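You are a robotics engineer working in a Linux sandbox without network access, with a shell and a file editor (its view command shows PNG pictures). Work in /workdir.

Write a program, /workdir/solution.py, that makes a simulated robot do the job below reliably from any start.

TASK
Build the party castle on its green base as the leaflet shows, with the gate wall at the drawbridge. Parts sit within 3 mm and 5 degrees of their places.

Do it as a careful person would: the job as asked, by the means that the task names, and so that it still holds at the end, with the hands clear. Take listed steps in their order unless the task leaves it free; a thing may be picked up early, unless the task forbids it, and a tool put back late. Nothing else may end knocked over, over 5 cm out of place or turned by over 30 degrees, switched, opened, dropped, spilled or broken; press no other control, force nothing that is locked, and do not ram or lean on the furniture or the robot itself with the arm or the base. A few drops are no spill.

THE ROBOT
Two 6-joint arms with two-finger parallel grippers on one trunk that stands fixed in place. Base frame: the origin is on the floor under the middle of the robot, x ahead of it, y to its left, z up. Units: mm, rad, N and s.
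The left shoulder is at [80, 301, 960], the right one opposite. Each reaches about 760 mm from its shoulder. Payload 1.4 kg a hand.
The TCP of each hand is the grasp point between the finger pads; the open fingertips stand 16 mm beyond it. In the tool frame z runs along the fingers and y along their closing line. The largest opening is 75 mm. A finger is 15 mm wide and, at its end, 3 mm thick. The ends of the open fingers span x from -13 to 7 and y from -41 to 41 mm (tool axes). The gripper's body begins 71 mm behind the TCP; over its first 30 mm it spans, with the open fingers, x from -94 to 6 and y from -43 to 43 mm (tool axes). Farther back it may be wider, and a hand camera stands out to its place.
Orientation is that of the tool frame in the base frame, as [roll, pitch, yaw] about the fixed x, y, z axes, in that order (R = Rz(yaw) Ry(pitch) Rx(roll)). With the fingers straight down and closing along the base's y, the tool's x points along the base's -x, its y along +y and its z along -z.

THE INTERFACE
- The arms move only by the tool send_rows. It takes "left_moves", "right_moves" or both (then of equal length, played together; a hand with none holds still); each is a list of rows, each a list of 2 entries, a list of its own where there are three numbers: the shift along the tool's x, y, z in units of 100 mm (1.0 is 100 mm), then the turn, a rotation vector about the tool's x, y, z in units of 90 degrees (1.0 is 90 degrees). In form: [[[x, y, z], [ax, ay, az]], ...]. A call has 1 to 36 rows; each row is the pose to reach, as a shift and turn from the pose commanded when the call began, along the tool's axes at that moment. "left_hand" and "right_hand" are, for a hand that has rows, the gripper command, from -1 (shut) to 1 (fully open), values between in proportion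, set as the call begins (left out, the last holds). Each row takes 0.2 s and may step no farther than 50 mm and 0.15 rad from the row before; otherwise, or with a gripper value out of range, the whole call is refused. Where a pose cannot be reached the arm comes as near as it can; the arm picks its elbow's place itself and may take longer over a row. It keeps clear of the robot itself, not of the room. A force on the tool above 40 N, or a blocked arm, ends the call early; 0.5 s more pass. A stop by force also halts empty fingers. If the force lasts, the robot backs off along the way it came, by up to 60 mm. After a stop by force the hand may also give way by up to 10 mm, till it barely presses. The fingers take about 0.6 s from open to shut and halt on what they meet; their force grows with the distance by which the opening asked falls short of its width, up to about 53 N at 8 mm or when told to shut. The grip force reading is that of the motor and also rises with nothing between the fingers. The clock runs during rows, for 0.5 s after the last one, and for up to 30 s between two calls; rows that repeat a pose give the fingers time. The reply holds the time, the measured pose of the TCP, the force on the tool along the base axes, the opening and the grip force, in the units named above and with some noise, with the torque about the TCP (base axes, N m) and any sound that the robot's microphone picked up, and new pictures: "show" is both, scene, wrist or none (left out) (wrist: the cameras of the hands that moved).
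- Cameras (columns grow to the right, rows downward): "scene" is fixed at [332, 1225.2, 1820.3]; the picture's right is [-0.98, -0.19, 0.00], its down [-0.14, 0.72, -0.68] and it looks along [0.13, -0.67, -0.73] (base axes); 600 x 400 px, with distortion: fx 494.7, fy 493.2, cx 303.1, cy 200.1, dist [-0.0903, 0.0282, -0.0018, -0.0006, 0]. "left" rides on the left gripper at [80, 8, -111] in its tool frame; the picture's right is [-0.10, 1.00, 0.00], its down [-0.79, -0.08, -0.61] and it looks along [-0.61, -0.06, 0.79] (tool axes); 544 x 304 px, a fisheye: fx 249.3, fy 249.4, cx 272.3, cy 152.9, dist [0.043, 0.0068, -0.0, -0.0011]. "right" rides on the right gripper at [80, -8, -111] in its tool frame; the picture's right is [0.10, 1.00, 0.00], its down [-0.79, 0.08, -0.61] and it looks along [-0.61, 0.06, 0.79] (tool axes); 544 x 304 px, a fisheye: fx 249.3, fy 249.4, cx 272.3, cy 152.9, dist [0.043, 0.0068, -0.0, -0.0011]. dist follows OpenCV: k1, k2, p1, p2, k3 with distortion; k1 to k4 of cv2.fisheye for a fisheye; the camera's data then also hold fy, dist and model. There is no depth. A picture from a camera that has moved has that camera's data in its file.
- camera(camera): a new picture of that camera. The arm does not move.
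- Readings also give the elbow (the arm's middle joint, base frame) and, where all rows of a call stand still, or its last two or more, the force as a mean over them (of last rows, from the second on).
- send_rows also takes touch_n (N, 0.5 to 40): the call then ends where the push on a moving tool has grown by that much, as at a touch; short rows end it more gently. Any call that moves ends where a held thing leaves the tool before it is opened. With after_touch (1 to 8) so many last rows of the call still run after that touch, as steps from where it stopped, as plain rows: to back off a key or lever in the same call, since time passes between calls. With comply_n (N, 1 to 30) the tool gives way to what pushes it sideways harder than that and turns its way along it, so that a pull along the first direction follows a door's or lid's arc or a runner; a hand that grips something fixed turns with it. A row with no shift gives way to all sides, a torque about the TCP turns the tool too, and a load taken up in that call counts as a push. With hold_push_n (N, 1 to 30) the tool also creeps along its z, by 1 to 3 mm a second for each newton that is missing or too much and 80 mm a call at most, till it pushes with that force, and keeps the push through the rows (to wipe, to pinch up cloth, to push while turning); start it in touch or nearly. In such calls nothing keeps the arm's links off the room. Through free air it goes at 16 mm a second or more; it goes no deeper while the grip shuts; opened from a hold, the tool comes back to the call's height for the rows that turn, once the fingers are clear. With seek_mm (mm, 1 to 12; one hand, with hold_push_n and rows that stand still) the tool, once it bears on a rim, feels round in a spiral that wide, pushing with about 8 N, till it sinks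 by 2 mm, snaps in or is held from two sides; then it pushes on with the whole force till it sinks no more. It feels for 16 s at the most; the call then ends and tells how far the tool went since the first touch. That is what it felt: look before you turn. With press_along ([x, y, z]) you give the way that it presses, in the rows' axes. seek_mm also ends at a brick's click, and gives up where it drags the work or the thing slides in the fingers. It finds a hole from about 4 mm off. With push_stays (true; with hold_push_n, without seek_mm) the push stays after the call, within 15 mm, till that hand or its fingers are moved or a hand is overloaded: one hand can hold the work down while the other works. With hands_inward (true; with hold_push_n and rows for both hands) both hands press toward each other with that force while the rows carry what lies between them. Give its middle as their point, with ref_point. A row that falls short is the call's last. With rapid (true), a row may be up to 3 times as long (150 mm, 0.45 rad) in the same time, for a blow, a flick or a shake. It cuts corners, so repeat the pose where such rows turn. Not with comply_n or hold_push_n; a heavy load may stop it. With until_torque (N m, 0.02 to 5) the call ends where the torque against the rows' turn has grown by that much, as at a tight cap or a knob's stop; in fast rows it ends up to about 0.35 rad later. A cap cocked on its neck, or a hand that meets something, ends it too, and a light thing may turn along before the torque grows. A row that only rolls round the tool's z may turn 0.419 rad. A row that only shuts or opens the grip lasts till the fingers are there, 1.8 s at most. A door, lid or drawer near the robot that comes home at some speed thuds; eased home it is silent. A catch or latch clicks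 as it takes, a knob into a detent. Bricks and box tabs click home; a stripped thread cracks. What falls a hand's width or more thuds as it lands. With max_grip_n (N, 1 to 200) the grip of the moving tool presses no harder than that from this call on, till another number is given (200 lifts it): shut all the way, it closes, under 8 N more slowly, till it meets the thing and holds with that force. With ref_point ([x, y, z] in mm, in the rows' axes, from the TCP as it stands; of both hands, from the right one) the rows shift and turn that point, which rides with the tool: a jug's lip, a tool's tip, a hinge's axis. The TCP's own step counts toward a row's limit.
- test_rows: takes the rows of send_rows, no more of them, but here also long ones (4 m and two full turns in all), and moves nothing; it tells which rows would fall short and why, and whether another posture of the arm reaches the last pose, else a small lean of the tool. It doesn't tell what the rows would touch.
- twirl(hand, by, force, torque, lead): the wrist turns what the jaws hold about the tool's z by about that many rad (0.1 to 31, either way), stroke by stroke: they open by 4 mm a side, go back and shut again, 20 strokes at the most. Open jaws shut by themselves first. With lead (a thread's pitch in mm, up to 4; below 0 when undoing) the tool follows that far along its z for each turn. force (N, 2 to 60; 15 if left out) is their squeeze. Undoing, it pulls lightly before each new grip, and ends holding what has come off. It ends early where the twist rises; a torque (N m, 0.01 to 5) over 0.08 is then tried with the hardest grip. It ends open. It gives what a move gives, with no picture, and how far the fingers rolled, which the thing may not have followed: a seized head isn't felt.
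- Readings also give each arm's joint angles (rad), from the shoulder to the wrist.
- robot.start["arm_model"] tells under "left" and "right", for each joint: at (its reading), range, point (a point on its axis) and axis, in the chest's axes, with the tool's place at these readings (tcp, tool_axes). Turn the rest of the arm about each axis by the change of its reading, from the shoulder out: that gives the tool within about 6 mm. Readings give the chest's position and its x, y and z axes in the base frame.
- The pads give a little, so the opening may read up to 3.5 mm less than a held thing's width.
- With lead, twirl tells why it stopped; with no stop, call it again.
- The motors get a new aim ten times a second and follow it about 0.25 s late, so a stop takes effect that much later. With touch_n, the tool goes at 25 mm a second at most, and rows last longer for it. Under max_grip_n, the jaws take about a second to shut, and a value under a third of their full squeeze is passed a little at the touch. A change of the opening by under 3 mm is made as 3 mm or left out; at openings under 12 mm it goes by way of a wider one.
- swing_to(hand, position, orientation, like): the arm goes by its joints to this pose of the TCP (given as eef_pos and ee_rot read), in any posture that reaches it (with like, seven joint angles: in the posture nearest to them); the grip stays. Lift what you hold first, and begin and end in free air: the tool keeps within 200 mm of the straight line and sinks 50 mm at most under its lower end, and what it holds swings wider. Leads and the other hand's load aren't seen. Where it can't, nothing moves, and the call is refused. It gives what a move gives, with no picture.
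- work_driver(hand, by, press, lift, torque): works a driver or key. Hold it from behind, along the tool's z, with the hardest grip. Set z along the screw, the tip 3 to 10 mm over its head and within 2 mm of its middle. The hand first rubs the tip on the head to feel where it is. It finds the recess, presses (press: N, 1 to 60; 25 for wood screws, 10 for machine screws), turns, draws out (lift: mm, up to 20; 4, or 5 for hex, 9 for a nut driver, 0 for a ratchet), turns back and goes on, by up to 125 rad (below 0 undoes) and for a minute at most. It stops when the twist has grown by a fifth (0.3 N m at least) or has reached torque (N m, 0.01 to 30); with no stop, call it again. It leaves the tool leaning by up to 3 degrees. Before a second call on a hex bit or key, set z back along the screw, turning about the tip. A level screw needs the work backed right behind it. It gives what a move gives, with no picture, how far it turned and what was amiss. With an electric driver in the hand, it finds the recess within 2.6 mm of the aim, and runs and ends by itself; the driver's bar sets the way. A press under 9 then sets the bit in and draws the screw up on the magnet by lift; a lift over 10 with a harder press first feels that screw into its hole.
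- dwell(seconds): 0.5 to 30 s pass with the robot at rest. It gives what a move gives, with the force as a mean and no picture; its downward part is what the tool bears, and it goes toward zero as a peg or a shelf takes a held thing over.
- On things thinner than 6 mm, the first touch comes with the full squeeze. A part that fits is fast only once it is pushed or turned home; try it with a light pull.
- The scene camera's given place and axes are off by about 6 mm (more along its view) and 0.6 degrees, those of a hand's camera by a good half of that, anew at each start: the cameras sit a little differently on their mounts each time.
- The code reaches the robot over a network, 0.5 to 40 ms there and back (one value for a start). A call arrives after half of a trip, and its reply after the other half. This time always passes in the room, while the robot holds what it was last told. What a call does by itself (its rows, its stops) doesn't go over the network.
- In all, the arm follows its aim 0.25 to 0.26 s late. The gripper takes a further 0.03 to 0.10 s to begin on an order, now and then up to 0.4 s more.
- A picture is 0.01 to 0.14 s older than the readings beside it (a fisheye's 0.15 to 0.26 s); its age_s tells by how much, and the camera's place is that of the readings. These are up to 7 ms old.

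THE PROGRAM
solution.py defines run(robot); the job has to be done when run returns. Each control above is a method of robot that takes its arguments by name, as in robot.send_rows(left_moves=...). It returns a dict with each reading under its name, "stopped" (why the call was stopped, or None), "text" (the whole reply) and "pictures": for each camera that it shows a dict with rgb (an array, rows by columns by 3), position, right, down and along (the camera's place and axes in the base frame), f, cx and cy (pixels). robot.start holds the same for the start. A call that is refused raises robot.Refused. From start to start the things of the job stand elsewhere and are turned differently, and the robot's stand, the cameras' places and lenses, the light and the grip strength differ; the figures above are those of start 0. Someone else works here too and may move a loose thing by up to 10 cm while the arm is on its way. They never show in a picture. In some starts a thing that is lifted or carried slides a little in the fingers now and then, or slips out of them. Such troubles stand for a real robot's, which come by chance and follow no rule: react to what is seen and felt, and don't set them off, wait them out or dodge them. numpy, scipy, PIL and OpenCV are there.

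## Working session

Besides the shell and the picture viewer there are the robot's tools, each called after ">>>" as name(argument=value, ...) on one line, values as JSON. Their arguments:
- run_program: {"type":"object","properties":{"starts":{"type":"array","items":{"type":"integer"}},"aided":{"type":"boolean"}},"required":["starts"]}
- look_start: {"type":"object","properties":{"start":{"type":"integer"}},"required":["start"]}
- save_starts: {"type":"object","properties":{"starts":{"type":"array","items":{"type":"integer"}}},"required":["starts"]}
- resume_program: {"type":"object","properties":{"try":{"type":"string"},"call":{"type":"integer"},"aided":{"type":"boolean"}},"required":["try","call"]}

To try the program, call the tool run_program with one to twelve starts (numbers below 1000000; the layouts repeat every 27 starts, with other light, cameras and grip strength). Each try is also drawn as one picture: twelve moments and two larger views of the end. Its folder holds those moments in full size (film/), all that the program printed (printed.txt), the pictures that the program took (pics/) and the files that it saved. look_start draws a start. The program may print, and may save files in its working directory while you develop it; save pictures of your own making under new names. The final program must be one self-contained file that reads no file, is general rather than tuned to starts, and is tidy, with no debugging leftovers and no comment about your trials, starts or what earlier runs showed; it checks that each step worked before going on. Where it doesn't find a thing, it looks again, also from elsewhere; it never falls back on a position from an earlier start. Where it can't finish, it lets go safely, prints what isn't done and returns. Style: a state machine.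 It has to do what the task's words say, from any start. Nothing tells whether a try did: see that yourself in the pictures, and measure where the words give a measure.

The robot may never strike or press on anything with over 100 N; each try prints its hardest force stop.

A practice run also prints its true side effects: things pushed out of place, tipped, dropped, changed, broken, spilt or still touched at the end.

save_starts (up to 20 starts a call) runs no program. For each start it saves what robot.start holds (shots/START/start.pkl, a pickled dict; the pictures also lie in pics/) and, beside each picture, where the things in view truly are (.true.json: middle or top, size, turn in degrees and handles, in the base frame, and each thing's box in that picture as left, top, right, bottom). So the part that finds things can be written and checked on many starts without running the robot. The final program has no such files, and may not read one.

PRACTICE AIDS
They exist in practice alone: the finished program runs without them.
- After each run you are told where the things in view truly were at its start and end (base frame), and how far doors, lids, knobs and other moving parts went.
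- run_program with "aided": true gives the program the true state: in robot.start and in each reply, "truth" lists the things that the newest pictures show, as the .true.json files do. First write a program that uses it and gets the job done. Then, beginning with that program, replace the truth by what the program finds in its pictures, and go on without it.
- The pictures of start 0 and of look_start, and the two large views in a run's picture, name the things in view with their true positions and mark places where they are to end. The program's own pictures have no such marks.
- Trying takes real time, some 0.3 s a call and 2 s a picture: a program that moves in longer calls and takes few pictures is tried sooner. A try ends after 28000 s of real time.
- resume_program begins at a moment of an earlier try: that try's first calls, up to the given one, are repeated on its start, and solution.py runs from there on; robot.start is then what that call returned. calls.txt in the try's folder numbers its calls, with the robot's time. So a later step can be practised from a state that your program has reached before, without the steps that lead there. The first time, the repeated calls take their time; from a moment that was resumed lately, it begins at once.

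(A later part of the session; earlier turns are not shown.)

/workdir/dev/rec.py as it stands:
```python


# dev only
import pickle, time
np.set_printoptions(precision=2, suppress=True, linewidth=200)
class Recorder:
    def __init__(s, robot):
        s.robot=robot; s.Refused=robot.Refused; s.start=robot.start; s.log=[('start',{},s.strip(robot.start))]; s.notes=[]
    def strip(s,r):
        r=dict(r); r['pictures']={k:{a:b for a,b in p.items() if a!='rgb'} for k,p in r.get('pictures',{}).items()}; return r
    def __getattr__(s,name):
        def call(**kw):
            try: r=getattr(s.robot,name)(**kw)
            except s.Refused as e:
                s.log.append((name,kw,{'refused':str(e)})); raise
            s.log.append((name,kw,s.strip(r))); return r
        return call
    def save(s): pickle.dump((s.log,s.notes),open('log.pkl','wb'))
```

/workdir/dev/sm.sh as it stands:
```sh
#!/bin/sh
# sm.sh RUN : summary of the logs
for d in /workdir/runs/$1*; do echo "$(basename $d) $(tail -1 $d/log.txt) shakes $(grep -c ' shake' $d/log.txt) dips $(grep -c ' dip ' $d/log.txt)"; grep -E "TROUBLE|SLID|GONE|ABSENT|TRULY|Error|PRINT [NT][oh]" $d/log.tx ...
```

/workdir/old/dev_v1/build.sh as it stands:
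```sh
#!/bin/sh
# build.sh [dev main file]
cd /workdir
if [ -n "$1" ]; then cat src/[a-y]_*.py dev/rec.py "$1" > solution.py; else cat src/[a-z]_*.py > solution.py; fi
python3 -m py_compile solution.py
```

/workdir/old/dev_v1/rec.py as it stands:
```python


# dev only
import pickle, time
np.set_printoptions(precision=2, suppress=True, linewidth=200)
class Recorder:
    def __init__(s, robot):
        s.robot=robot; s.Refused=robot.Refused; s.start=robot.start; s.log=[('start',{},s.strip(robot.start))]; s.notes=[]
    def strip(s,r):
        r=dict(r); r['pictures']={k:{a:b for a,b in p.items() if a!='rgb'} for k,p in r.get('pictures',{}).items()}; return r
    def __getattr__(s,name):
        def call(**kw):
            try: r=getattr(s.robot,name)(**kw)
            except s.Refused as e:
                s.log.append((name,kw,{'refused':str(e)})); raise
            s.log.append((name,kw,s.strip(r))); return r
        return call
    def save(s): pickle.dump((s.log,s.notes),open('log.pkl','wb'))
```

>>> run_program(starts=[81,87,89,95,98,101], aided=true)

```text
start 81: the program ran to its end; ended at 1472 s after 972 calls; force stops 1, the hardest at 40 N; side effects: none; picture: runs/031_start81/film.png
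truly, at the start (base frame, mm): castle base middle [500.0, 100.0, 739.0], turned -90.0 degrees; castle tower middle [474.0, 573.0, 785.0], turned 91.0 degrees; castle wall middle [511.0, -155.0, 770.0], turned -90.0 degrees; tower roof middle [436.0, 648.0, 757.0], turned 170.0 degrees; castle flag middle [387.0, 313.0, 769.0], turned -90.0 degrees; castle tower middle [490.0, 486.0, 794.0], turned 140.0 degrees; castle wall middle [387.0, -155.0, 770.0], turned -90.0 degrees; tower roof middle [402.0, -300.0, 766.0], turned -147.0 degrees; castle flag middle [449.0, 313.0, 769.0], turned -90.0 degrees; castle tower middle [513.0, 633.0, 752.0], turned 13.0 degrees; castle wall middle [573.0, -155.0, 770.0], turned -90.0 degrees; tower roof middle [680.0, -348.0, 757.0], turned -140.0 degrees; castle flag middle [511.0, 313.0, 769.0], turned -90.0 degrees; castle tower middle [604.0, 404.0, 794.0], turned -18.0 degrees; gate wall middle [449.0, -155.0, 778.0], turned -90.0 degrees; tower roof middle [327.0, 205.0, 757.0], turned -148.0 degrees
truly, at the end (base frame, mm): castle base middle [500.0, 100.0, 739.0], turned -90.0 degrees; castle tower middle [435.0, 30.0, 795.0], turned 90.0 degrees; castle wall middle [575.0, 101.0, 779.0], turned -90.0 degrees; tower roof middle [575.0, 170.0, 867.0], turned 156.0 degrees; castle flag middle [575.0, 13.0, 904.0], turned -88.0 degrees; castle tower middle [575.0, 30.0, 795.0], turned 90.0 degrees; castle wall middle [504.0, 170.0, 779.0], turned 1.0 degrees; tower roof middle [434.0, 170.0, 867.0], turned -87.0 degrees; castle flag middle [435.0, 153.0, 904.0], turned -87.0 degrees; castle tower middle [575.0, 170.0, 795.0], turned 179.0 degrees; castle wall middle [504.0, 30.0, 779.0], turned -180.0 degrees; tower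 roof middle [575.0, 30.0, 867.0], turned -24.0 degrees; castle flag middle [435.0, 13.0, 904.0], turned -88.0 degrees; castle tower middle [435.0, 170.0, 795.0], turned -90.0 degrees; gate wall middle [435.0, 99.0, 787.0], turned -89.0 degrees; tower roof middle [434.0, 30.0, 867.0], turned 126.0 degrees
16 placed

start 87: the program ran to its end; ended at 1202 s after 767 calls; force stops 1, the hardest at 40 N; side effects: castle tower2 on the floor; picture: runs/031_start87/film.png
truly, at the start (base frame, mm): castle base middle [475.0, 27.0, 739.0], turned -166.0 degrees; castle tower middle [383.0, 535.0, 752.0], turned 32.0 degrees; castle wall middle [517.0, -204.0, 770.0], turned -90.0 degrees; tower roof middle [572.0, 582.0, 757.0], turned -58.0 degrees; castle flag middle [397.0, 233.0, 769.0], turned -85.0 degrees; castle tower middle [461.0, 315.0, 794.0], turned 139.0 degrees; castle wall middle [393.0, -205.0, 770.0], turned -90.0 degrees; tower roof middle [528.0, -342.0, 766.0], turned -129.0 degrees; castle flag middle [459.0, 239.0, 769.0], turned -85.0 degrees; castle tower middle [320.0, 586.0, 785.0], turned 143.0 degrees; castle wall middle [579.0, -204.0, 770.0], turned -90.0 degrees; tower roof middle [701.0, -340.0, 757.0], turned 7.0 degrees; castle flag middle [520.0, 245.0, 769.0], turned -85.0 degrees; castle tower middle [680.0, 438.0, 752.0], turned -52.0 degrees; gate wall middle [455.0, -205.0, 778.0], turned -90.0 degrees; tower roof middle [326.0, 326.0, 763.0], turned 30.0 degrees
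truly, at the end (base frame, mm): castle base middle [475.0, 27.0, 739.0], turned -166.0 degrees; castle tower middle [391.0, 73.0, 795.0], turned -166.0 degrees; castle wall middle [517.0, -204.0, 770.0], turned -90.0 degrees; tower roof middle [572.0, 582.0, 757.0], turned -58.0 degrees; castle flag middle [397.0, 233.0, 769.0], turned -85.0 degrees; castle tower middle [527.0, 108.0, 795.0], turned 104.0 degrees; castle wall middle [393.0, -205.0, 770.0], turned -90.0 degrees; tower roof middle [528.0, -342.0, 766.0], turned -129.0 degrees; castle flag middle [459.0, 238.0, 769.0], turned -84.0 degrees; castle tower middle [457.0, 405.0, 22.0], turned -149.0 degrees; castle wall middle [579.0, -204.0, 770.0], turned -90.0 degrees; tower roof middle [701.0, -340.0, 757.0], turned 7.0 degrees; castle flag middle [537.0, 259.0, 768.0], turned -8.0 degrees; castle tower middle [425.0, -63.0, 795.0], turned -76.0 degrees; gate wall middle [455.0, -205.0, 778.0], turned -90.0 degrees; tower roof middle [326.0, 326.0, 763.0], turned 30.0 degrees
3 placed

start 89: the program ran to its end; ended at 1635 s after 1045 calls; force stops 0; side effects: none; picture: runs/031_start89/film.png
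truly, at the start (base frame, mm): castle base middle [394.0, 15.0, 739.0], turned -82.0 degrees; castle tower middle [577.0, 301.0, 752.0], turned 53.0 degrees; castle wall middle [410.0, -242.0, 770.0], turned -96.0 degrees; tower roof middle [429.0, 404.0, 766.0], turned 95.0 degrees; castle flag middle [287.0, 213.0, 769.0], turned -90.0 degrees; castle tower middle [360.0, 302.0, 794.0], turned -99.0 degrees; castle wall middle [287.0, -229.0, 770.0], turned -96.0 degrees; tower roof middle [219.0, -251.0, 762.0], turned -89.0 degrees; castle flag middle [349.0, 213.0, 769.0], turned -90.0 degrees; castle tower middle [310.0, 495.0, 785.0], turned 56.0 degrees; castle wall middle [472.0, -248.0, 770.0], turned -96.0 degrees; tower roof middle [456.0, -435.0, 766.0], turned 120.0 degrees; castle flag middle [411.0, 213.0, 769.0], turned -90.0 degrees; castle tower middle [544.0, 483.0, 785.0], turned 94.0 degrees; gate wall middle [348.0, -236.0, 778.0], turned -96.0 degrees; tower roof middle [285.0, 315.0, 766.0], turned -90.0 degrees
truly, at the end (base frame, mm): castle base middle [394.0, 15.0, 739.0], turned -82.0 degrees; castle tower middle [459.0, 95.0, 795.0], turned 8.0 degrees; castle wall middle [390.0, 85.0, 779.0], turned -172.0 degrees; tower roof middle [339.0, -62.0, 867.0], turned -60.0 degrees; castle flag middle [460.0, 79.0, 904.0], turned -84.0 degrees; castle tower middle [320.0, 76.0, 795.0], turned 98.0 degrees; castle wall middle [468.0, 27.0, 779.0], turned -82.0 degrees; tower roof middle [478.0, -43.0, 867.0], turned 79.0 degrees; castle flag middle [342.0, -79.0, 904.0], turned -81.0 degrees; castle tower middle [339.0, -63.0, 795.0], turned 98.0 degrees; castle wall middle [408.0, -53.0, 779.0], turned -172.0 degrees; tower roof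 middle [319.0, 76.0, 867.0], turned -126.0 degrees; castle flag middle [323.0, 59.0, 904.0], turned -78.0 degrees; castle tower middle [478.0, -43.0, 795.0], turned 8.0 degrees; gate wall middle [329.0, 7.0, 787.0], turned -82.0 degrees; tower roof middle [458.0, 96.0, 867.0], turned 99.0 degrees
16 placed

start 95: the program ran to its end; ended at 456 s after 281 calls; force stops 0; side effects: none; picture: runs/031_start95/film.png
truly, at the start (base frame, mm): castle base middle [497.0, 42.0, 739.0], turned -146.0 degrees; castle tower middle [462.0, 568.0, 785.0], turned -72.0 degrees; castle wall middle [511.0, -205.0, 770.0], turned -90.0 degrees; tower roof middle [354.0, 489.0, 766.0], turned -127.0 degrees; castle flag middle [387.0, 263.0, 769.0], turned -90.0 degrees; castle tower middle [448.0, 440.0, 794.0], turned 78.0 degrees; castle wall middle [387.0, -205.0, 770.0], turned -90.0 degrees; tower roof middle [373.0, -317.0, 766.0], turned 98.0 degrees; castle flag middle [449.0, 263.0, 769.0], turned -90.0 degrees; castle tower middle [586.0, 521.0, 785.0], turned 100.0 degrees; castle wall middle [573.0, -205.0, 770.0], turned -90.0 degrees; tower roof middle [359.0, -410.0, 763.0], turned 109.0 degrees; castle flag middle [511.0, 263.0, 769.0], turned -90.0 degrees; castle tower middle [697.0, 339.0, 752.0], turned -84.0 degrees; gate wall middle [449.0, -205.0, 778.0], turned -90.0 degrees; tower roof middle [371.0, 342.0, 766.0], turned 8.0 degrees
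truly, at the end (base frame, mm): castle base middle [497.0, 42.0, 739.0], turned -146.0 degrees; castle tower middle [403.0, 58.0, 795.0], turned -146.0 degrees; castle wall middle [511.0, -205.0, 770.0], turned -90.0 degrees; tower roof middle [354.0, 489.0, 766.0], turned -127.0 degrees; castle flag middle [387.0, 263.0, 769.0], turned -90.0 degrees; castle tower middle [519.0, 135.0, 795.0], turned 33.0 degrees; castle wall middle [387.0, -205.0, 770.0], turned -90.0 degrees; tower roof middle [373.0, -317.0, 766.0], turned 98.0 degrees; castle flag middle [449.0, 263.0, 769.0], turned -90.0 degrees; castle tower middle [597.0, 19.0, 795.0], turned 34.0 degrees; castle wall middle [573.0, -205.0, 770.0], turned -90.0 degrees; tower roof middle [359.0, -410.0, 763.0], turned 109.0 degrees; castle flag middle [511.0, 263.0, 769.0], turned -90.0 degrees; castle tower middle [697.0, 339.0, 752.0], turned -84.0 degrees; gate wall middle [449.0, -205.0, 778.0], turned -90.0 degrees; tower roof middle [371.0, 342.0, 766.0], turned 8.0 degrees
3 placed

start 98: the program ran to its end; ended at 448 s after 269 calls; force stops 0; side effects: none; picture: runs/031_start98/film.png
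truly, at the start (base frame, mm): castle base middle [502.0, 129.0, 739.0], turned -92.0 degrees; castle tower middle [585.0, 666.0, 752.0], turned -9.0 degrees; castle wall middle [558.0, -118.0, 770.0], turned -73.0 degrees; tower roof middle [421.0, 568.0, 766.0], turned 63.0 degrees; castle flag middle [432.0, 346.0, 769.0], turned -91.0 degrees; castle tower middle [600.0, 454.0, 794.0], turned -50.0 degrees; castle wall middle [439.0, -153.0, 770.0], turned -73.0 degrees; tower roof middle [416.0, -238.0, 766.0], turned -165.0 degrees; castle flag middle [494.0, 345.0, 769.0], turned -91.0 degrees; castle tower middle [726.0, 571.0, 785.0], turned -1.0 degrees; castle wall middle [617.0, -100.0, 770.0], turned -73.0 degrees; tower roof middle [607.0, -283.0, 766.0], turned 8.0 degrees; castle flag middle [556.0, 344.0, 769.0], turned -91.0 degrees; castle tower middle [658.0, 631.0, 785.0], turned 75.0 degrees; gate wall middle [498.0, -135.0, 778.0], turned -73.0 degrees; tower roof middle [389.0, 452.0, 766.0], turned 94.0 degrees
truly, at the end (base frame, mm): castle base middle [502.0, 129.0, 739.0], turned -92.0 degrees; castle tower middle [585.0, 666.0, 752.0], turned -9.0 degrees; castle wall middle [558.0, -118.0, 770.0], turned -73.0 degrees; tower roof middle [421.0, 568.0, 766.0], turned 63.0 degrees; castle flag middle [432.0, 346.0, 769.0], turned -91.0 degrees; castle tower middle [574.0, 56.0, 795.0], turned -92.0 degrees; castle wall middle [439.0, -153.0, 770.0], turned -73.0 degrees; tower roof middle [416.0, -238.0, 766.0], turned -165.0 degrees; castle flag middle [494.0, 345.0, 769.0], turned -91.0 degrees; castle tower middle [440.0, 201.0, 795.0], turned -3.0 degrees; castle wall middle [617.0, -100.0, 770.0], turned -73.0 degrees;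 tower roof middle [607.0, -283.0, 766.0], turned 8.0 degrees; castle flag middle [556.0, 344.0, 769.0], turned -91.0 degrees; castle tower middle [435.0, 61.0, 795.0], turned 88.0 degrees; gate wall middle [498.0, -135.0, 778.0], turned -73.0 degrees; tower roof middle [389.0, 452.0, 766.0], turned 94.0 degrees
3 placed

start 101: the program ran to its end; ended at 585 s after 372 calls; force stops 1, the hardest at 40 N; side effects: none; picture: runs/031_start101/film.png
truly, at the start (base frame, mm): castle base middle [400.0, 50.0, 739.0], turned -90.0 degrees; castle tower middle [579.0, 561.0, 752.0], turned 141.0 degrees; castle wall middle [411.0, -205.0, 770.0], turned -90.0 degrees; tower roof middle [422.0, 539.0, 757.0], turned 171.0 degrees; castle flag middle [287.0, 263.0, 769.0], turned -90.0 degrees; castle tower middle [356.0, 357.0, 794.0], turned -108.0 degrees; castle wall middle [287.0, -205.0, 770.0], turned -90.0 degrees; tower roof middle [262.0, -318.0, 766.0], turned 6.0 degrees; castle flag middle [349.0, 263.0, 769.0], turned -90.0 degrees; castle tower middle [194.0, 559.0, 752.0], turned -136.0 degrees; castle wall middle [473.0, -205.0, 770.0], turned -90.0 degrees; tower roof middle [429.0, -417.0, 762.0], turned -152.0 degrees; castle flag middle [411.0, 263.0, 769.0], turned -90.0 degrees; castle tower middle [505.0, 432.0, 794.0], turned -118.0 degrees; gate wall middle [349.0, -205.0, 778.0], turned -90.0 degrees; tower roof middle [219.0, 225.0, 762.0], turned -22.0 degrees
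truly, at the end (base frame, mm): castle base middle [400.0, 50.0, 739.0], turned -90.0 degrees; castle tower middle [583.0, 560.0, 752.0], turned 138.0 degrees; castle wall middle [411.0, -205.0, 770.0], turned -90.0 degrees; tower roof middle [422.0, 539.0, 757.0], turned 171.0 degrees; castle tower middle [475.0, -20.0, 795.0], turned -90.0 degrees; castle wall middle [287.0, -205.0, 770.0], turned -90.0 degrees; tower roof middle [262.0, -318.0, 766.0], turned 6.0 degrees; castle tower middle [475.0, 120.0, 795.0], turned 91.0 degrees; castle wall middle [473.0, -205.0, 770.0], turned -90.0 degrees; tower roof middle [429.0, -417.0, 762.0], turned -152.0 degrees; castle tower middle [335.0, -20.0, 795.0], turned 180.0 degrees; gate wall middle [349.0, -205.0, 778.0], turned -90.0 degrees; castle flag middle [473.0, 263.0, 769.0], turned -90.0 degrees; castle leaflet middle [740.0, 380.0, 863.0], turned -90.0 degrees; tower board middle [380.0, 360.0, 743.0], turned -90.0 degrees; wall board middle [380.0, -260.0, 741.0], turned -90.0 degrees
3 placed
```

```bash
cd /workdir; dev/sm.sh 031 190 12; for s in 81 87 89 95 98 101; do echo == $s; grep -E " -> .*tower|found" runs/031_start$s/log.txt | sed 's/  */ /g' | sed -E 's/found .*\[\(/found [(/' | cut -c1-170; done
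```

```text
031_start101  372    585 END placed 3 troubles 7 cpu 55 shakes 33 dips 4
 105 226 TROUBLE stopped in row 4 (left hand): the arm was blocked; the commanded pose is now the measured one
 245 408 TROUBLE stopped in row 4 (left hand): the arm was blocked (forearm on something outside); the commanded pose is now the measured one
 249 413 TROUBLE stopped in row 6 (left hand): the arm was blocked; the commanded pose is now the measured one
 253 418 TROUBLE stopped in row 5 (left hand): the arm was blocked; the commanded pose is now the measured one
 257 423 TROUBLE stopped in row 5 (left hand): the arm was blocked; the commanded pose is now the measured one
 261 428 TROUBLE stopped in row 6 (left hand): the arm was blocked; the commanded pose is now the measured one
 355 558 GONE [('tower', [590, 563, 752], 'true [-11 -2 0] L90 Y-15')]
 372 585 TROUBLE stopped in row 2 (left hand): the force on the tool passed its limit at 40 N (the readings are from after the stop); the commanded pose is now the measured one
031_start81  972   1472 END placed 16 troubles 1 cpu 132 shakes 73 dips 16
 277 450 SLID [ 1.2 -3.9 -4.5 -0.8 1.1 0.6] 158:223 43.7 true [ 9 -4 0] L90 Y-21
 446 693 SLID [-0.4 -5.1 1.1 -3.6 0.2 -0.8] 17:18/111:123 5.3 true [11 -2 -1] L2 Y1
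 629 959 ABSENT back left tower 0:0/4:65 [-0. 0. 0. 0. 0. -0.1] true [12 1 0] L0 Y0
 698 1069 TROUBLE stopped in row 2 (right hand): the force on the tool passed its limit at 40 N (the readings are from after the stop); the commanded pose is now the measured one
 922 1380 SLID [-0. 4.7 2.9 -0.1 -0.4 -1.7] 47:59/66:78 4.0 true [-122 -6 -59] L4 Y5
031_start87  767   1202 END placed 3 troubles 1 cpu 81 shakes 20 dips 4
 165 299 TRULY MOVED castle flag [582. 251. 769.]
 183 324 TRULY MOVED castle tower [330. 569. 790.]
 185 326 TRULY MOVED castle tower [330. 551. 789.]
 187 330 TRULY MOVED castle tower [319. 576. 775.]
 189 332 TROUBLE stopped in row 2 (left hand): the force on the tool passed its limit at 40 N (the readings are from after the stop); the commanded pose is now the measured one
 191 335 TRULY MOVED castle tower [456. 406. 28.]
 194 338 TRULY MOVED castle tower [457. 405. 22.]
 214 366 SLID [-0.8 0.1 -7.8 -1.1 0.1 -0.2] 173:190/270:293 43.7 true [-6 -2 0] L2 Y-0
 241 405 TRULY MOVED castle tower [615. 416. 895.]
 241 405 TRULY MOVED castle flag [537. 259. 768.]
 243 406 TRULY MOVED castle tower [617. 464. 862.]
 246 409 TRULY MOVED castle tower [653. 411. 895.]
031_start89 1045   1635 END placed 16 troubles 1 cpu 159 shakes 70 dips 24
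 117 253 TRULY MOVED castle flag [473. 213. 769.]
 533 846 ABSENT back left tower 0:0/20:207 [ 0. -0. -0. 0.1 0. -0.7] true [13 -5 0] L0 Y0
 536 850 ABSENT back left tower 0:0/22:183 [-0. -0. -0. 0. -0.1 -0.1] true [13 -6 0] L0 Y-1
 539 854 ABSENT back left tower 0:0/22:181 [ 0. -0. -0. 0.1 -0. -0. ] true [13 -6 0] L0 Y-1
 542 859 ABSENT back left tower 0:0/20:175 [-0. -0. -0. 0. -0.1 -0.6] true [12 -6 0] L0 Y0
 545 861 ABSENT back left tower 0:0/20:155 [-0. -0. -0. 0. -0. -0.2] true [12 -6 0] L0 Y-0
 548 863 ABSENT back left tower 0:0/20:153 [ 0. -0. -0. 0.1 0.1 0.1] true [12 -6 0] L0 Y-1
 552 867 ABSENT back left tower 0:0/19:203 [ 0. -0. -0. 0.1 0.1 -0.8] true [12 -6 0] L0 Y0
 608 973 TROUBLE right hand out of reach, approached as far as the arm can: row 13 (row 13: the arm would meet the robot's body; short by 4.0 mm and 0.017 rad)
 708 1094 TRULY MOVED tower roof [357. 287. 766.]
 907 1402 ABSENT back left tower 0:0/35:169 [ 0. 0. 0. -0.1 -0.2 1.1] true [14 -5 0] L0 Y-2
031_start95  281    456 END placed 3 troubles 0 cpu 39 shakes 6 dips 3
 281 456 PRINT Not done: back right tower, left wall, right wall, back wall, gate, front left roof, front right roof, back right roof, back left roof, front left flag, front right flag, back
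031_start98  269    448 END placed 3 troubles 0 cpu 39 shakes 12 dips 4
 233 387 SLID [-3.9 0.2 -4.9 -0.3 1.3 1.2] 126:182 43.7 true [ 4 -9 2] L1 Y-3
 269 448 PRINT Not done: back left tower, left wall, right wall, back wall, gate, front left roof, front right roof, back right roof, back left roof, front left flag, front right flag, back 
== 81
 98 195 found [('leaflet', [694, 480]), ('rack', [468, -210]), ('stand', [467, 410])] missing {}
 98 195 -> back right tower [477 486 794] left pinch [ 0. 0. 72.] tilt 30 in part 30 skew 0 open 70.0 rest None cpu 2
 158 291 -> front left tower [592 404 794] left pinch [ 0. 0. 72.] tilt 23 in part 23 skew 0 open 70.0 rest None cpu 1
 204 350 -> front right tower [461 573 785] left pinch [ 0. 0. 72.] tilt 22 in part 23 skew 0 open 70.0 rest None cpu 1
 256 420 -> back left tower [501 633 752] left pinch [ 0. 0. 56.] tilt 22 in part 112 skew 10 open 75.0 rest (array([422, 447, 761], dtype=int32), 90) cpu 2
 283 459 -> back left tower [390 493 761] left pinch [ 0. 0. 72.] tilt 45 in part 45 skew 0 open 70.0 rest None cpu 0
== 87
 98 185 found [('leaflet', [736, 445]), ('rack', [494, -256]), ('stand', [486, 342])] missing {'tower': 1}
 134 251 found [('leaflet', [736, 445]), ('rack', [494, -256]), ('stand', [486, 342])] missing {'tower': 1}
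 134 251 -> front left tower [466 318 794] left pinch [ 0. 0. 72.] tilt 23 in part 23 skew 0 open 70.0 rest None cpu 1
 176 306 -> front right tower [387 538 752] left pinch [ 0. 0. 72.] tilt 38 in part 52 skew 0 open 70.0 rest None cpu 1
 189 332 -> front right tower [388 537 750] left pinch [ 0. 0. 72.] tilt 45 in part 45 skew 0 open 70.0 rest None cpu 1
 243 406 found [('leaflet', [736, 445]), ('rack', [494, -256]), ('stand', [486, 342])] missing {'tower': 1}
 254 418 found [('leaflet', [736, 445]), ('rack', [494, -256]), ('stand', [486, 342])] missing {'tower': 1}
 288 464 found [('leaflet', [736, 445]), ('rack', [494, -256]), ('stand', [486, 342])] missing {'tower': 1}
 324 520 found [('leaflet', [736, 445]), ('rack', [494, -256]), ('stand', [486, 342])] missing {'tower': 1}
 324 520 -> back right tower [685 441 753] left pinch [ 0. 0. 42.] tilt 35 in part 120 skew 15 open 75.0 rest (array([440, 365, 761], dtype=int32), 90) cpu 2
 351 563 -> back right tower [434 418 761] left pinch [ 0. 0. 72.] tilt 30 in part 60 skew 0 open 70.0 rest None cpu 0
 428 693 found [('leaflet', [736, 445]), ('rack', [494, -256]), ('stand', [486, 342])] missing {'tower': 2}
 442 710 found [('leaflet', [736, 445]), ('rack', [494, -256]), ('stand', [486, 342])] missing {'tower': 2}
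 478 767 found [('leaflet', [736, 445]), ('rack', [494, -256]), ('stand', [486, 342])] missing {'tower': 1}
 514 822 found [('leaflet', [736, 445]), ('rack', [494, -256]), ('stand', [486, 342])] missing {'tower': 1}
 514 822 -> front right tower [592 324 761] left pinch [ 0. 0. 84.] tilt 45 in part 45 skew 10 open 75.0 rest (array([440, 420, 739], dtype=int32), 0) cpu 1
 523 838 found [('leaflet', [736, 445]), ('rack', [494, -256]), ('stand', [486, 342])] missing {'tower': 1}
 534 851 found [('leaflet', [736, 445]), ('rack', [494, -256]), ('stand', [486, 342])] missing {'tower': 1}
 568 899 found [('leaflet', [736, 445]), ('rack', [494, -256]), ('stand', [486, 342])] missing {'tower': 1}
 604 959 found [('leaflet', [736, 445]), ('rack', [494, -256]), ('stand', [486, 342])] missing {'tower': 1}
 604 959 -> front right tower [592 324 761] left pinch [ 0. 0. 84.] tilt 45 in part 45 skew 10 open 75.0 rest (array([440, 420, 739], dtype=int32), 0) cpu 1
 613 976 found [('leaflet', [736, 445]), ('rack', [494, -256]), ('stand', [486, 342])] missing {'tower': 1}
 624 988 found [('leaflet', [736, 445]), ('rack', [494, -256]), ('stand', [486, 342])] missing {'tower': 1}
 658 1044 found [('leaflet', [736, 445]), ('rack', [494, -256]), ('stand', [486, 342])] missing {'tower': 1}
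 694 1097 found [('leaflet', [736, 445]), ('rack', [494, -256]), ('stand', [486, 342])] missing {'tower': 1}
 694 1097 -> front right tower [592 324 761] left pinch [ 0. 0. 84.] tilt 45 in part 45 skew 10 open 75.0 rest (array([440, 420, 739], dtype=int32), 0) cpu 1
 719 1137 -> front right tower [441 417 794] left pinch [ 0. 0. 72.] tilt 23 in part 23 skew 0 open 70.0 rest None cpu 1
== 89
 98 197 found [('leaflet', [623, 372]), ('rack', [362, -287]), ('stand', [365, 314])] missing {}
 98 197 -> front left tower [344 305 794] left pinch [ 0. 0. 72.] tilt 22 in part 23 skew 0 open 70.0 rest None cpu 3
 135 267 -> front right tower [292 497 785] left pinch [ 0. 0. 72.] tilt 23 in part 23 skew 0 open 70.0 rest None cpu 1
 176 324 -> back right tower [528 487 785] left pinch [ 0. 0. 72.] tilt 23 in part 23 skew 0 open 70.0 rest None cpu 1
 229 391 -> back left tower [561 305 752] left pinch [ 0. 0. 72.] tilt 15 in part 105 skew 0 open 70.0 rest (array([557, 432, 752], dtype=int32), 90) cpu 2
 256 434 -> back left tower [527 476 752] left pinch [ 0. 0. 84.] tilt 45 in part 45 skew 0 open 70.0 rest None cpu 0
 713 1106 found [('leaflet', [623, 372]), ('rack', [362, -287]), ('stand', [365, 314])] missing {}
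== 95
 99 192 found [('leaflet', [736, 418]), ('rack', [480, -260]), ('stand', [480, 363])] missing {'tower': 1}
 135 261 found [('leaflet', [736, 418]), ('rack', [480, -260]), ('stand', [480, 363])] missing {}
 135 261 -> back left tower [586 524 785] left pinch [ 0. 0. 72.] tilt 38 in part 38 skew 0 open 70.0 rest None cpu 2
 184 325 -> front left tower [446 442 794] left pinch [ 0. 0. 72.] tilt 23 in part 23 skew 0 open 70.0 rest None cpu 1
 227 378 -> front right tower [460 571 785] left pinch [ 0. 0. 72.] tilt 23 in part 23 skew 0 open 70.0 rest None cpu 1
 274 445 found [('leaflet', [736, 418]), ('rack', [480, -260]), ('stand', [480, 363])] missing {}
 279 450 found [('leaflet', [736, 418]), ('rack', [480, -260]), ('stand', [480, 363])] missing {}
== 98
 98 194 found [('leaflet', [783, 498]), ('rack', [548, -174]), ('stand', [523, 448])] missing {}
 98 194 -> back right tower [598 462 794] left pinch [ 0. 0. 72.] tilt 30 in part 30 skew 0 open 70.0 rest None cpu 1
 154 280 -> front right tower [655 640 785] left pinch [ 0. 0. 72.] tilt 60 in part 60 skew 12 open 75.0 rest None cpu 1
 212 355 -> front left tower [725 581 785] left pinch [ 0. 0. 72.] tilt 68 in part 68 skew 12 open 75.0 rest None cpu 0
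 262 434 found [('leaflet', [783, 498]), ('rack', [548, -174]), ('stand', [523, 448])] missing {}
 267 441 found [('leaflet', [783, 498]), ('rack', [548, -174]), ('stand', [523, 448])] missing {}
== 101
 99 196 found [('leaflet', [652, 378]), ('rack', [387, -259]), ('stand', [389, 361])] missing {}
 99 196 -> front right tower [202 561 752] left pinch [ 0. 0. 72.] tilt 38 in part 52 skew 0 open 70.0 rest None cpu 2
 105 226 -> front right tower [513 433 794] left pinch [ 0. 0. 72.] tilt 22 in part 23 skew 0 open 70.0 rest None cpu 2
 165 302 -> back right tower [364 357 794] left pinch [ 0. 0. 72.] tilt 23 in part 23 skew 0 open 70.0 rest None cpu 1
 239 393 -> back left tower [202 561 753] left pinch [ 0. 0. 72.] tilt 45 in part 45 skew 0 open 70.0 rest None cpu 1
 245 408 -> back left tower [203 562 754] left pinch [ 0. 0. 72.] tilt 29 in part 60 skew 0 open 70.0 rest None cpu 1
 249 413 -> back left tower [203 561 753] left pinch [ 0. 0. 56.] tilt 44 in part 45 skew 0 open 70.0 rest None cpu 1
 253 418 -> back left tower [202 561 753] left pinch [ 0. 0. 84.] tilt 37 in part 52 skew 0 open 70.0 rest None cpu 0
 257 423 -> front left tower [203 563 754] left pinch [ 0. 0. 84.] tilt 43 in part 45 skew 0 open 70.0 rest None cpu 1
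 261 428 -> back left tower [203 563 756] left pinch [ 0. 0. 56.] tilt 35 in part 52 skew 0 open 70.0 rest None cpu 1
 351 545 -> front left tower [590 563 752] left pinch [ 0. 0. 56.] tilt 30 in part 120 skew 10 open 75.0 rest (array([377, 372, 761], dtype=int32), 90) cpu 2
 360 568 found [('leaflet', [652, 378]), ('rack', [387, -259]), ('stand', [389, 361])] missing {}
 360 568 -> front left tower [598 577 762] left pinch [ 0. 0. 56.] tilt 32 in part 120 skew 12 open 75.0 rest (array([377, 372, 761], dtype=int32), 90) cpu 2
```

```bash
cd /workdir && ls && wc -l src/* && cat dev/options.txt && cat dev/build.sh && ls runs | tail -20
```

```text
__pycache__
dev
mont.py
old
pics
runs
shots
solution.py
src
start0
tr.py
viz
   102 src/a_geometry.py
   240 src/b_shapes.py
   240 src/c_vision.py
   128 src/d_arm.py
    81 src/e_calibration.py
   161 src/f_space.py
   189 src/g_driver.py
   220 src/i_finding.py
   279 src/j_planning.py
   316 src/y_workshop.py
   502 src/z_builder.py
  2458 total
parts=99 troubles=6 views=1
#!/bin/sh
# build.sh [dev main file]
cd /workdir
if [ -n "$1" ]; then cat src/[a-z]_*.py dev/keep.py "$@" > solution.py; else cat src/[a-z]_*.py > solution.py; fi
python3 -m py_compile solution.py
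026_start23
026_start24
026_start3
027_start0
027_start2
028_start0
028_start2
029_start29
029_start30
029_start31
029_start32
029_start34
029_start39
030_start31
031_start101
031_start81
031_start87
031_start89
031_start95
031_start98
```

```bash
cd /workdir && cat src/i_finding.py
```

```text
# ---------------------------------------------------------------- finding things


class Thing(Body):
    """A part of the castle, or a fixture."""

    def __init__(self, kind, pose):
        super().__init__(pose, SHAPES[kind])
        self.kind = kind
        self.stance = None  # its pose in the base's frame, once it is in its place


def paint_of(view, paint):
    return likeness(view.image, PAINT_TABLE[PAINT_NAMES.index(paint)])


def agreement(sightings, body, limit=1.0):
    """How many of a body's edge points are found where they should be, and what share of those in view that is."""
    own = [sighting for sighting in sightings if sighting.body is body]
    count = sum(sighting.agreeing(limit) for sighting in own)
    return count, count / max(1, sum(len(sighting.points) for sighting in own))


def shown(sightings, bodies):
    """Whether bodies are found where they should be; None if too little of them is in view to tell."""
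    own = [sighting for sighting in sightings if sighting.body in bodies]
    count, total = sum(sighting.agreeing() for sighting in own), sum(len(sighting.points) for sighting in own)
    return True if count >= max(22, 0.42 * total) else False if count < 0.3 * total - 14 else None


def spot_base(view):
    """The base's pose, flat on the table, from one picture that shows nearly all of it; or None."""
    mask = cv2.morphologyEx((paint_of(view, "green") > 0.5).astype(np.uint8), cv2.MORPH_OPEN, np.ones((3, 3)))
    _, labels, sizes, _ = cv2.connectedComponentsWithStats(cv2.dilate(mask, np.ones((9, 9))))
    found = []
    for label in np.argsort(-sizes[1:, cv2.CC_STAT_AREA])[:3] + 1:
        pixels = np.argwhere((labels == label) & (mask > 0))[:, ::-1]
        middle, sides, angle = cv2.minAreaRect(view.on_level(pixels, BASE_TOP - 3)[:, :2].astype(np.float32))
        if min(sides) < 150 or max(sides) > 300:
            continue
        for quarter in range(4):
            base = Thing("base", standing(*middle, BASE_TOP, (angle + 90 * quarter) * DEG))
            sightings, _ = fit([view], [base], [Belief(base, spread(25, [3, 3, 8]))], reaches=(20, 12, 8, 4, 2, 1.5))
            found.append((*agreement(sightings, base), base.pose))
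    count, share, pose = max(found, key=lambda entry: entry[0], default=(0, 0, None))
    return standing(*pose[:2, 3], BASE_TOP, yaw_of(pose)) if count > 100 and share > 0.55 else None


def locate(thing, views, others, weight, reaches=(10, 6, 3, 1.5)):
    """Fits one thing to the nearest pictures that show it; returns its agreement with them."""
    probes = apply(thing.pose, LOOKS[thing.kind].corners)
    near = sorted(views, key=lambda view: norm(view.pose[:3, 3] - thing.centre))
    shown = [copy.copy(view) for view in itertools.islice((view for view in near if view.shows(probes).mean() > 0.4), 7)]
    beliefs = [Belief(thing, weight)] + [Belief(view, spread(0.7, 0.15)) for view in shown]
    sightings = fit(shown, [thing], beliefs, others, reaches)[0]
    count, share = agreement(sightings, thing)
    return count - 0.7 * max((sighting.agreeing() for sighting in sightings), default=0), share


# How each kind is picked out: its paint, the corners of a convex patch of that, and the ways that it may rest,
# each as its lean, the heights over the table and the turns to try.
Look = collections.namedtuple("Look", "paint corners rests")
WALL_RESTS = [(0, (9,), range(0, 180, 12)), (90, (4, 20), range(0, 360, 20))]
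ROOF_RESTS = [(0, (0, 9, 18), (0,)), (15, (0,), range(0, 360, 45)), (116, (4, 18), range(0, 360, 30))]
FLAG_RESTS = [(0, (7,), range(0, 360, 15)), (90, (4, 18), range(0, 360, 20)), (-90, (4, 18), range(0, 360, 20))]
LOOKS = {
    "base": Look("green", rectangle((-105, 105), (-110, 110)), []),
    "tower": Look("cream", box((-22, 22), (-22, 22), (0, TOWER_HEIGHT)).corners, []),
    "wall": Look("grey", box((-WALL_HALF, WALL_HALF), (-3, 3), (0, WALL_HEIGHT - 4)).corners, WALL_RESTS),
    "gate": Look("pink", box((-WALL_HALF, WALL_HALF), (-3, 3), (0, GATE_HEIGHT - 4)).corners, WALL_RESTS),
    "blue roof": Look("blue", SHAPES["blue roof"].corners[::4], ROOF_RESTS),
    "purple roof": Look("purple", SHAPES["purple roof"].corners[::4], ROOF_RESTS),
    "flag": Look("yellow", SHAPES["flag"].solids[1].corners, FLAG_RESTS),
    "rack": Look("board", rectangle((-139, 139), (-134, 134), BOARD_HEIGHT), []),
    "stand": Look("board", rectangle((-139, 139), (-134, 134), BOARD_HEIGHT), []),
    "leaflet": Look("green", apply(PAGE, PAGE_PATCHES[0]), [(0, (0,), range(-40, 41, 5))]),
}
HOLDERS = {"rack": (("wall", "gate"), RACK_PLACES), "stand": (("flag",), STAND_PLACES)}
FIXTURES = ("leaflet", *HOLDERS)
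COMPASS = np.array(circle(1, 0, 12))[:, :2]
WINDOW_SPOTS = np.array([apply(turn(Z, quarter * math.pi / 2), (side * WINDOW_MIDDLE, -TOWER_HALF, np.mean(WINDOW_HEIGHTS)))
                         for quarter in range(4) for side in (-1, 1)])


def placed_at(poses, points):
    return np.asarray(points, float) @ poses[:, :3, :3].transpose(0, 2, 1) + poses[:, None, :3, 3]


def read_off(view, values, pixels):
    """A map's values at pixels, and which of those the picture shows."""
    columns, rows = np.moveaxis(np.clip(np.round(pixels), 0, view.size - 1).astype(int), -1, 0)
    return values[rows, columns], view.contains(pixels) & view.open_pixels[rows, columns]


def filling(views, maps, poses, corners):
    """How well the paint in the pictures fills the outline of a convex patch at each pose, and ends there."""
    places = placed_at(poses, corners)
    total, count = np.zeros(len(poses)), np.zeros(len(poses))
    outward = np.vstack([COMPASS, unit(COMPASS + np.roll(COMPASS, 1, 0))])
    for view, values in zip(views, maps):
        near = np.flatnonzero(view.shows(places.mean(1)) & (norm(places.mean(1) - view.pose[:3, 3]) < 600))
        pixels = view.project(places[near])
        rim = np.take_along_axis(pixels, (pixels @ COMPASS.T).argmax(1)[..., None], 1)
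        rim = np.hstack([rim, (rim + np.roll(rim, 1, 1)) / 2])
        inside, seen = read_off(view, values, 0.75 * rim + 0.25 * rim.mean(1, keepdims=True))
        outside = read_off(view, values, rim + 4 * outward)[0]
        total[near] += (inside * (1 - 0.7 * outside) * seen).mean(1)
        count[near] += seen.mean(1)
    return total / (count + 1)


def blobs(view, values, least, most):
    """The middles of the patches in a map that have between so many pixels."""
    _, _, sizes, middles = cv2.connectedComponentsWithStats(((values > 0.5) & view.open_pixels).astype(np.uint8))
    return middles[1:][(sizes[1:, cv2.CC_STAT_AREA] >= least) & (sizes[1:, cv2.CC_STAT_AREA] <= most)]


def resting(kind, lean):
    """The pose of a thing that is tipped about its x axis by so many degrees and rests on the level z = 0."""
    pose = turn(X, lean * DEG)
    return shifted(pose, -Z * apply(pose, SHAPES[kind].corners)[:, 2].min())


def blob_guesses(kind, views, maps):
    """Poses that put the middle of a thing's paint on the middle of a patch, for each way that it may rest."""
    rests = np.reshape([standing(0, 0, TABLE + height, yaw * DEG) @ resting(kind, lean)
                        for lean, heights, yaws in LOOKS[kind].rests for height in heights for yaw in yaws], (-1, 4, 4))
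    middles = placed_at(rests, LOOKS[kind].corners).mean(1)
    for view, values in zip(views, maps):
        for pixel in blobs(view, values, 15 if kind == "flag" else 150, 30000):
            poses = rests.copy()
            poses[:, :3, 3] += view.on_level(pixel, middles[:, 2]) - middles
            yield from poses


def window_map(view):
    """Where a picture has small patches that are more purple than the cream round them."""
    logs = np.log(view.image + 4)
    blue = cv2.GaussianBlur(logs[..., 2] - logs[..., 1], (0, 0), 0.8)
    peaks = cv2.morphologyEx(blue, cv2.MORPH_TOPHAT, np.ones((15, 15)))
    return ramp(peaks, 0.2, 0.12) * ramp(blue, 0.03, 0.1) * (logs[..., 0] > logs[..., 1] + 0.03)


def tower_guesses(views, maps):
    """Poses of a tower, upright, leaning or lying, whose upper face has its windows on two patches."""
    middle = WINDOW_SPOTS[:2].mean(0)
    for view, values in zip(views, maps):
        pixels = blobs(view, values, 5, 700)
        for lean in (0, 25, 55, 78, 90, 105):
            rest = shifted(resting("tower", -lean), Z * (TABLE + 4))
            places = view.on_level(pixels, apply(rest, middle)[2])
            gaps = places[:, None] - places
            for i, j in np.argwhere(abs(norm(gaps) - 2 * WINDOW_MIDDLE) < 4.5):
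                pose = turn(Z, math.atan2(gaps[i, j, 1], gaps[i, j, 0])) @ rest
                pose = shifted(pose, (places[i] + places[j]) / 2 - apply(pose, middle))
                if apply(inverse(pose), view.pose[:3, 3])[1] < -2 * TOWER_HALF:
                    yield pose


def holder_guesses(kind, known):
    """Poses of a part in each place of its holder, or of a holder round each of its parts."""
    for holder, (kinds, places) in HOLDERS.items():
        for thing, place in itertools.product(known, places):
            if thing.kind == holder and kind in kinds:
                yield thing.pose @ place
            elif thing.kind in kinds and kind == holder:
                for pose in (thing.pose @ turn(Z, half) @ inverse(place) for half in (0, math.pi)):
                    yield standing(*pose[:2, 3], TABLE, yaw_of(pose))


def guesses(kind, views, known):
    """Likely poses of a thing of this kind, the likeliest first."""
    maps = [paint_of(view, LOOKS[kind].paint) for view in views]
    windows = [window_map(view) for view in views] if kind == "tower" else []
    held = list(holder_guesses(kind, known))
    poses = np.reshape([*held, *blob_guesses(kind, views, maps), *tower_guesses(views, windows)], (-1, 4, 4))
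    favour = 0.3 * (np.arange(len(poses)) < len(held))
    kept = (abs(poses[:, 0, 3] - 510) < 390) & (abs(poses[:, 1, 3] - 100) < 700)
    poses = poses[kept]
    scores = filling(views, maps, poses, LOOKS[kind].corners) + favour[kept]
    if windows:
        hits, seen = zip(*(read_off(view, cv2.dilate(values, np.ones((5, 5))), view.project(placed_at(poses, WINDOW_SPOTS)))
                           for view, values in zip(views, windows)))
        scores += (np.array(hits) * seen).sum((0, 2)) / (np.sum(seen, (0, 2)) + 8)
    order = np.argsort(-scores)
    return poses[order[scores[order] > 0.15]]


def overlap(thing, other):
    """Whether two things would be in the same place; boards only count among themselves."""
    if (thing.kind in HOLDERS) != (other.kind in HOLDERS):
        return False
    cores = [apply(body.pose, 0.7 * body.shape.edges[::8, :3] + 0.3 * body.shape.centre) for body in (thing, other)]
    near = 6 if thing.kind == other.kind else -4
    return min(thing.distance(cores[1]).min(), other.distance(cores[0]).min()) < near


def search(kind, count, views, known):
    """Up to so many things of a kind that the pictures show besides the known ones."""
    found, tried = [], []
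    weight = spread([10, 10, 0.5], [0.1, 0.1, 6]) if kind in FIXTURES else spread(8, 10)
    for pose in guesses(kind, views, known):
        thing, corners = Thing(kind, pose), apply(pose, LOOKS[kind].corners)
        if any(norm(corners[:, None] - earlier).min(1).max() < 9 for earlier in tried):
            continue
        if any(overlap(thing, other) for other in known) or sum(overlap(thing, entry[2]) for entry in found) >= 3:
            continue
        tried.append(corners)
        points, share = locate(thing, views, known, weight)
        if points > 30 and share > 0.45 and not any(overlap(thing, other) for other in known):
            found.append((points * share ** 2, share, thing))
        best = []
        for _, share, thing in sorted(found, key=lambda entry: -entry[0]):
            if len(best) < count and not any(overlap(thing, other) for _, other in best):
                best.append((share, thing))
        if len(tried) >= 6 + 7 * count or sum(share > 0.8 for share, _ in best) == count:
            break
    return [thing for _, thing in best] if tried else []
```

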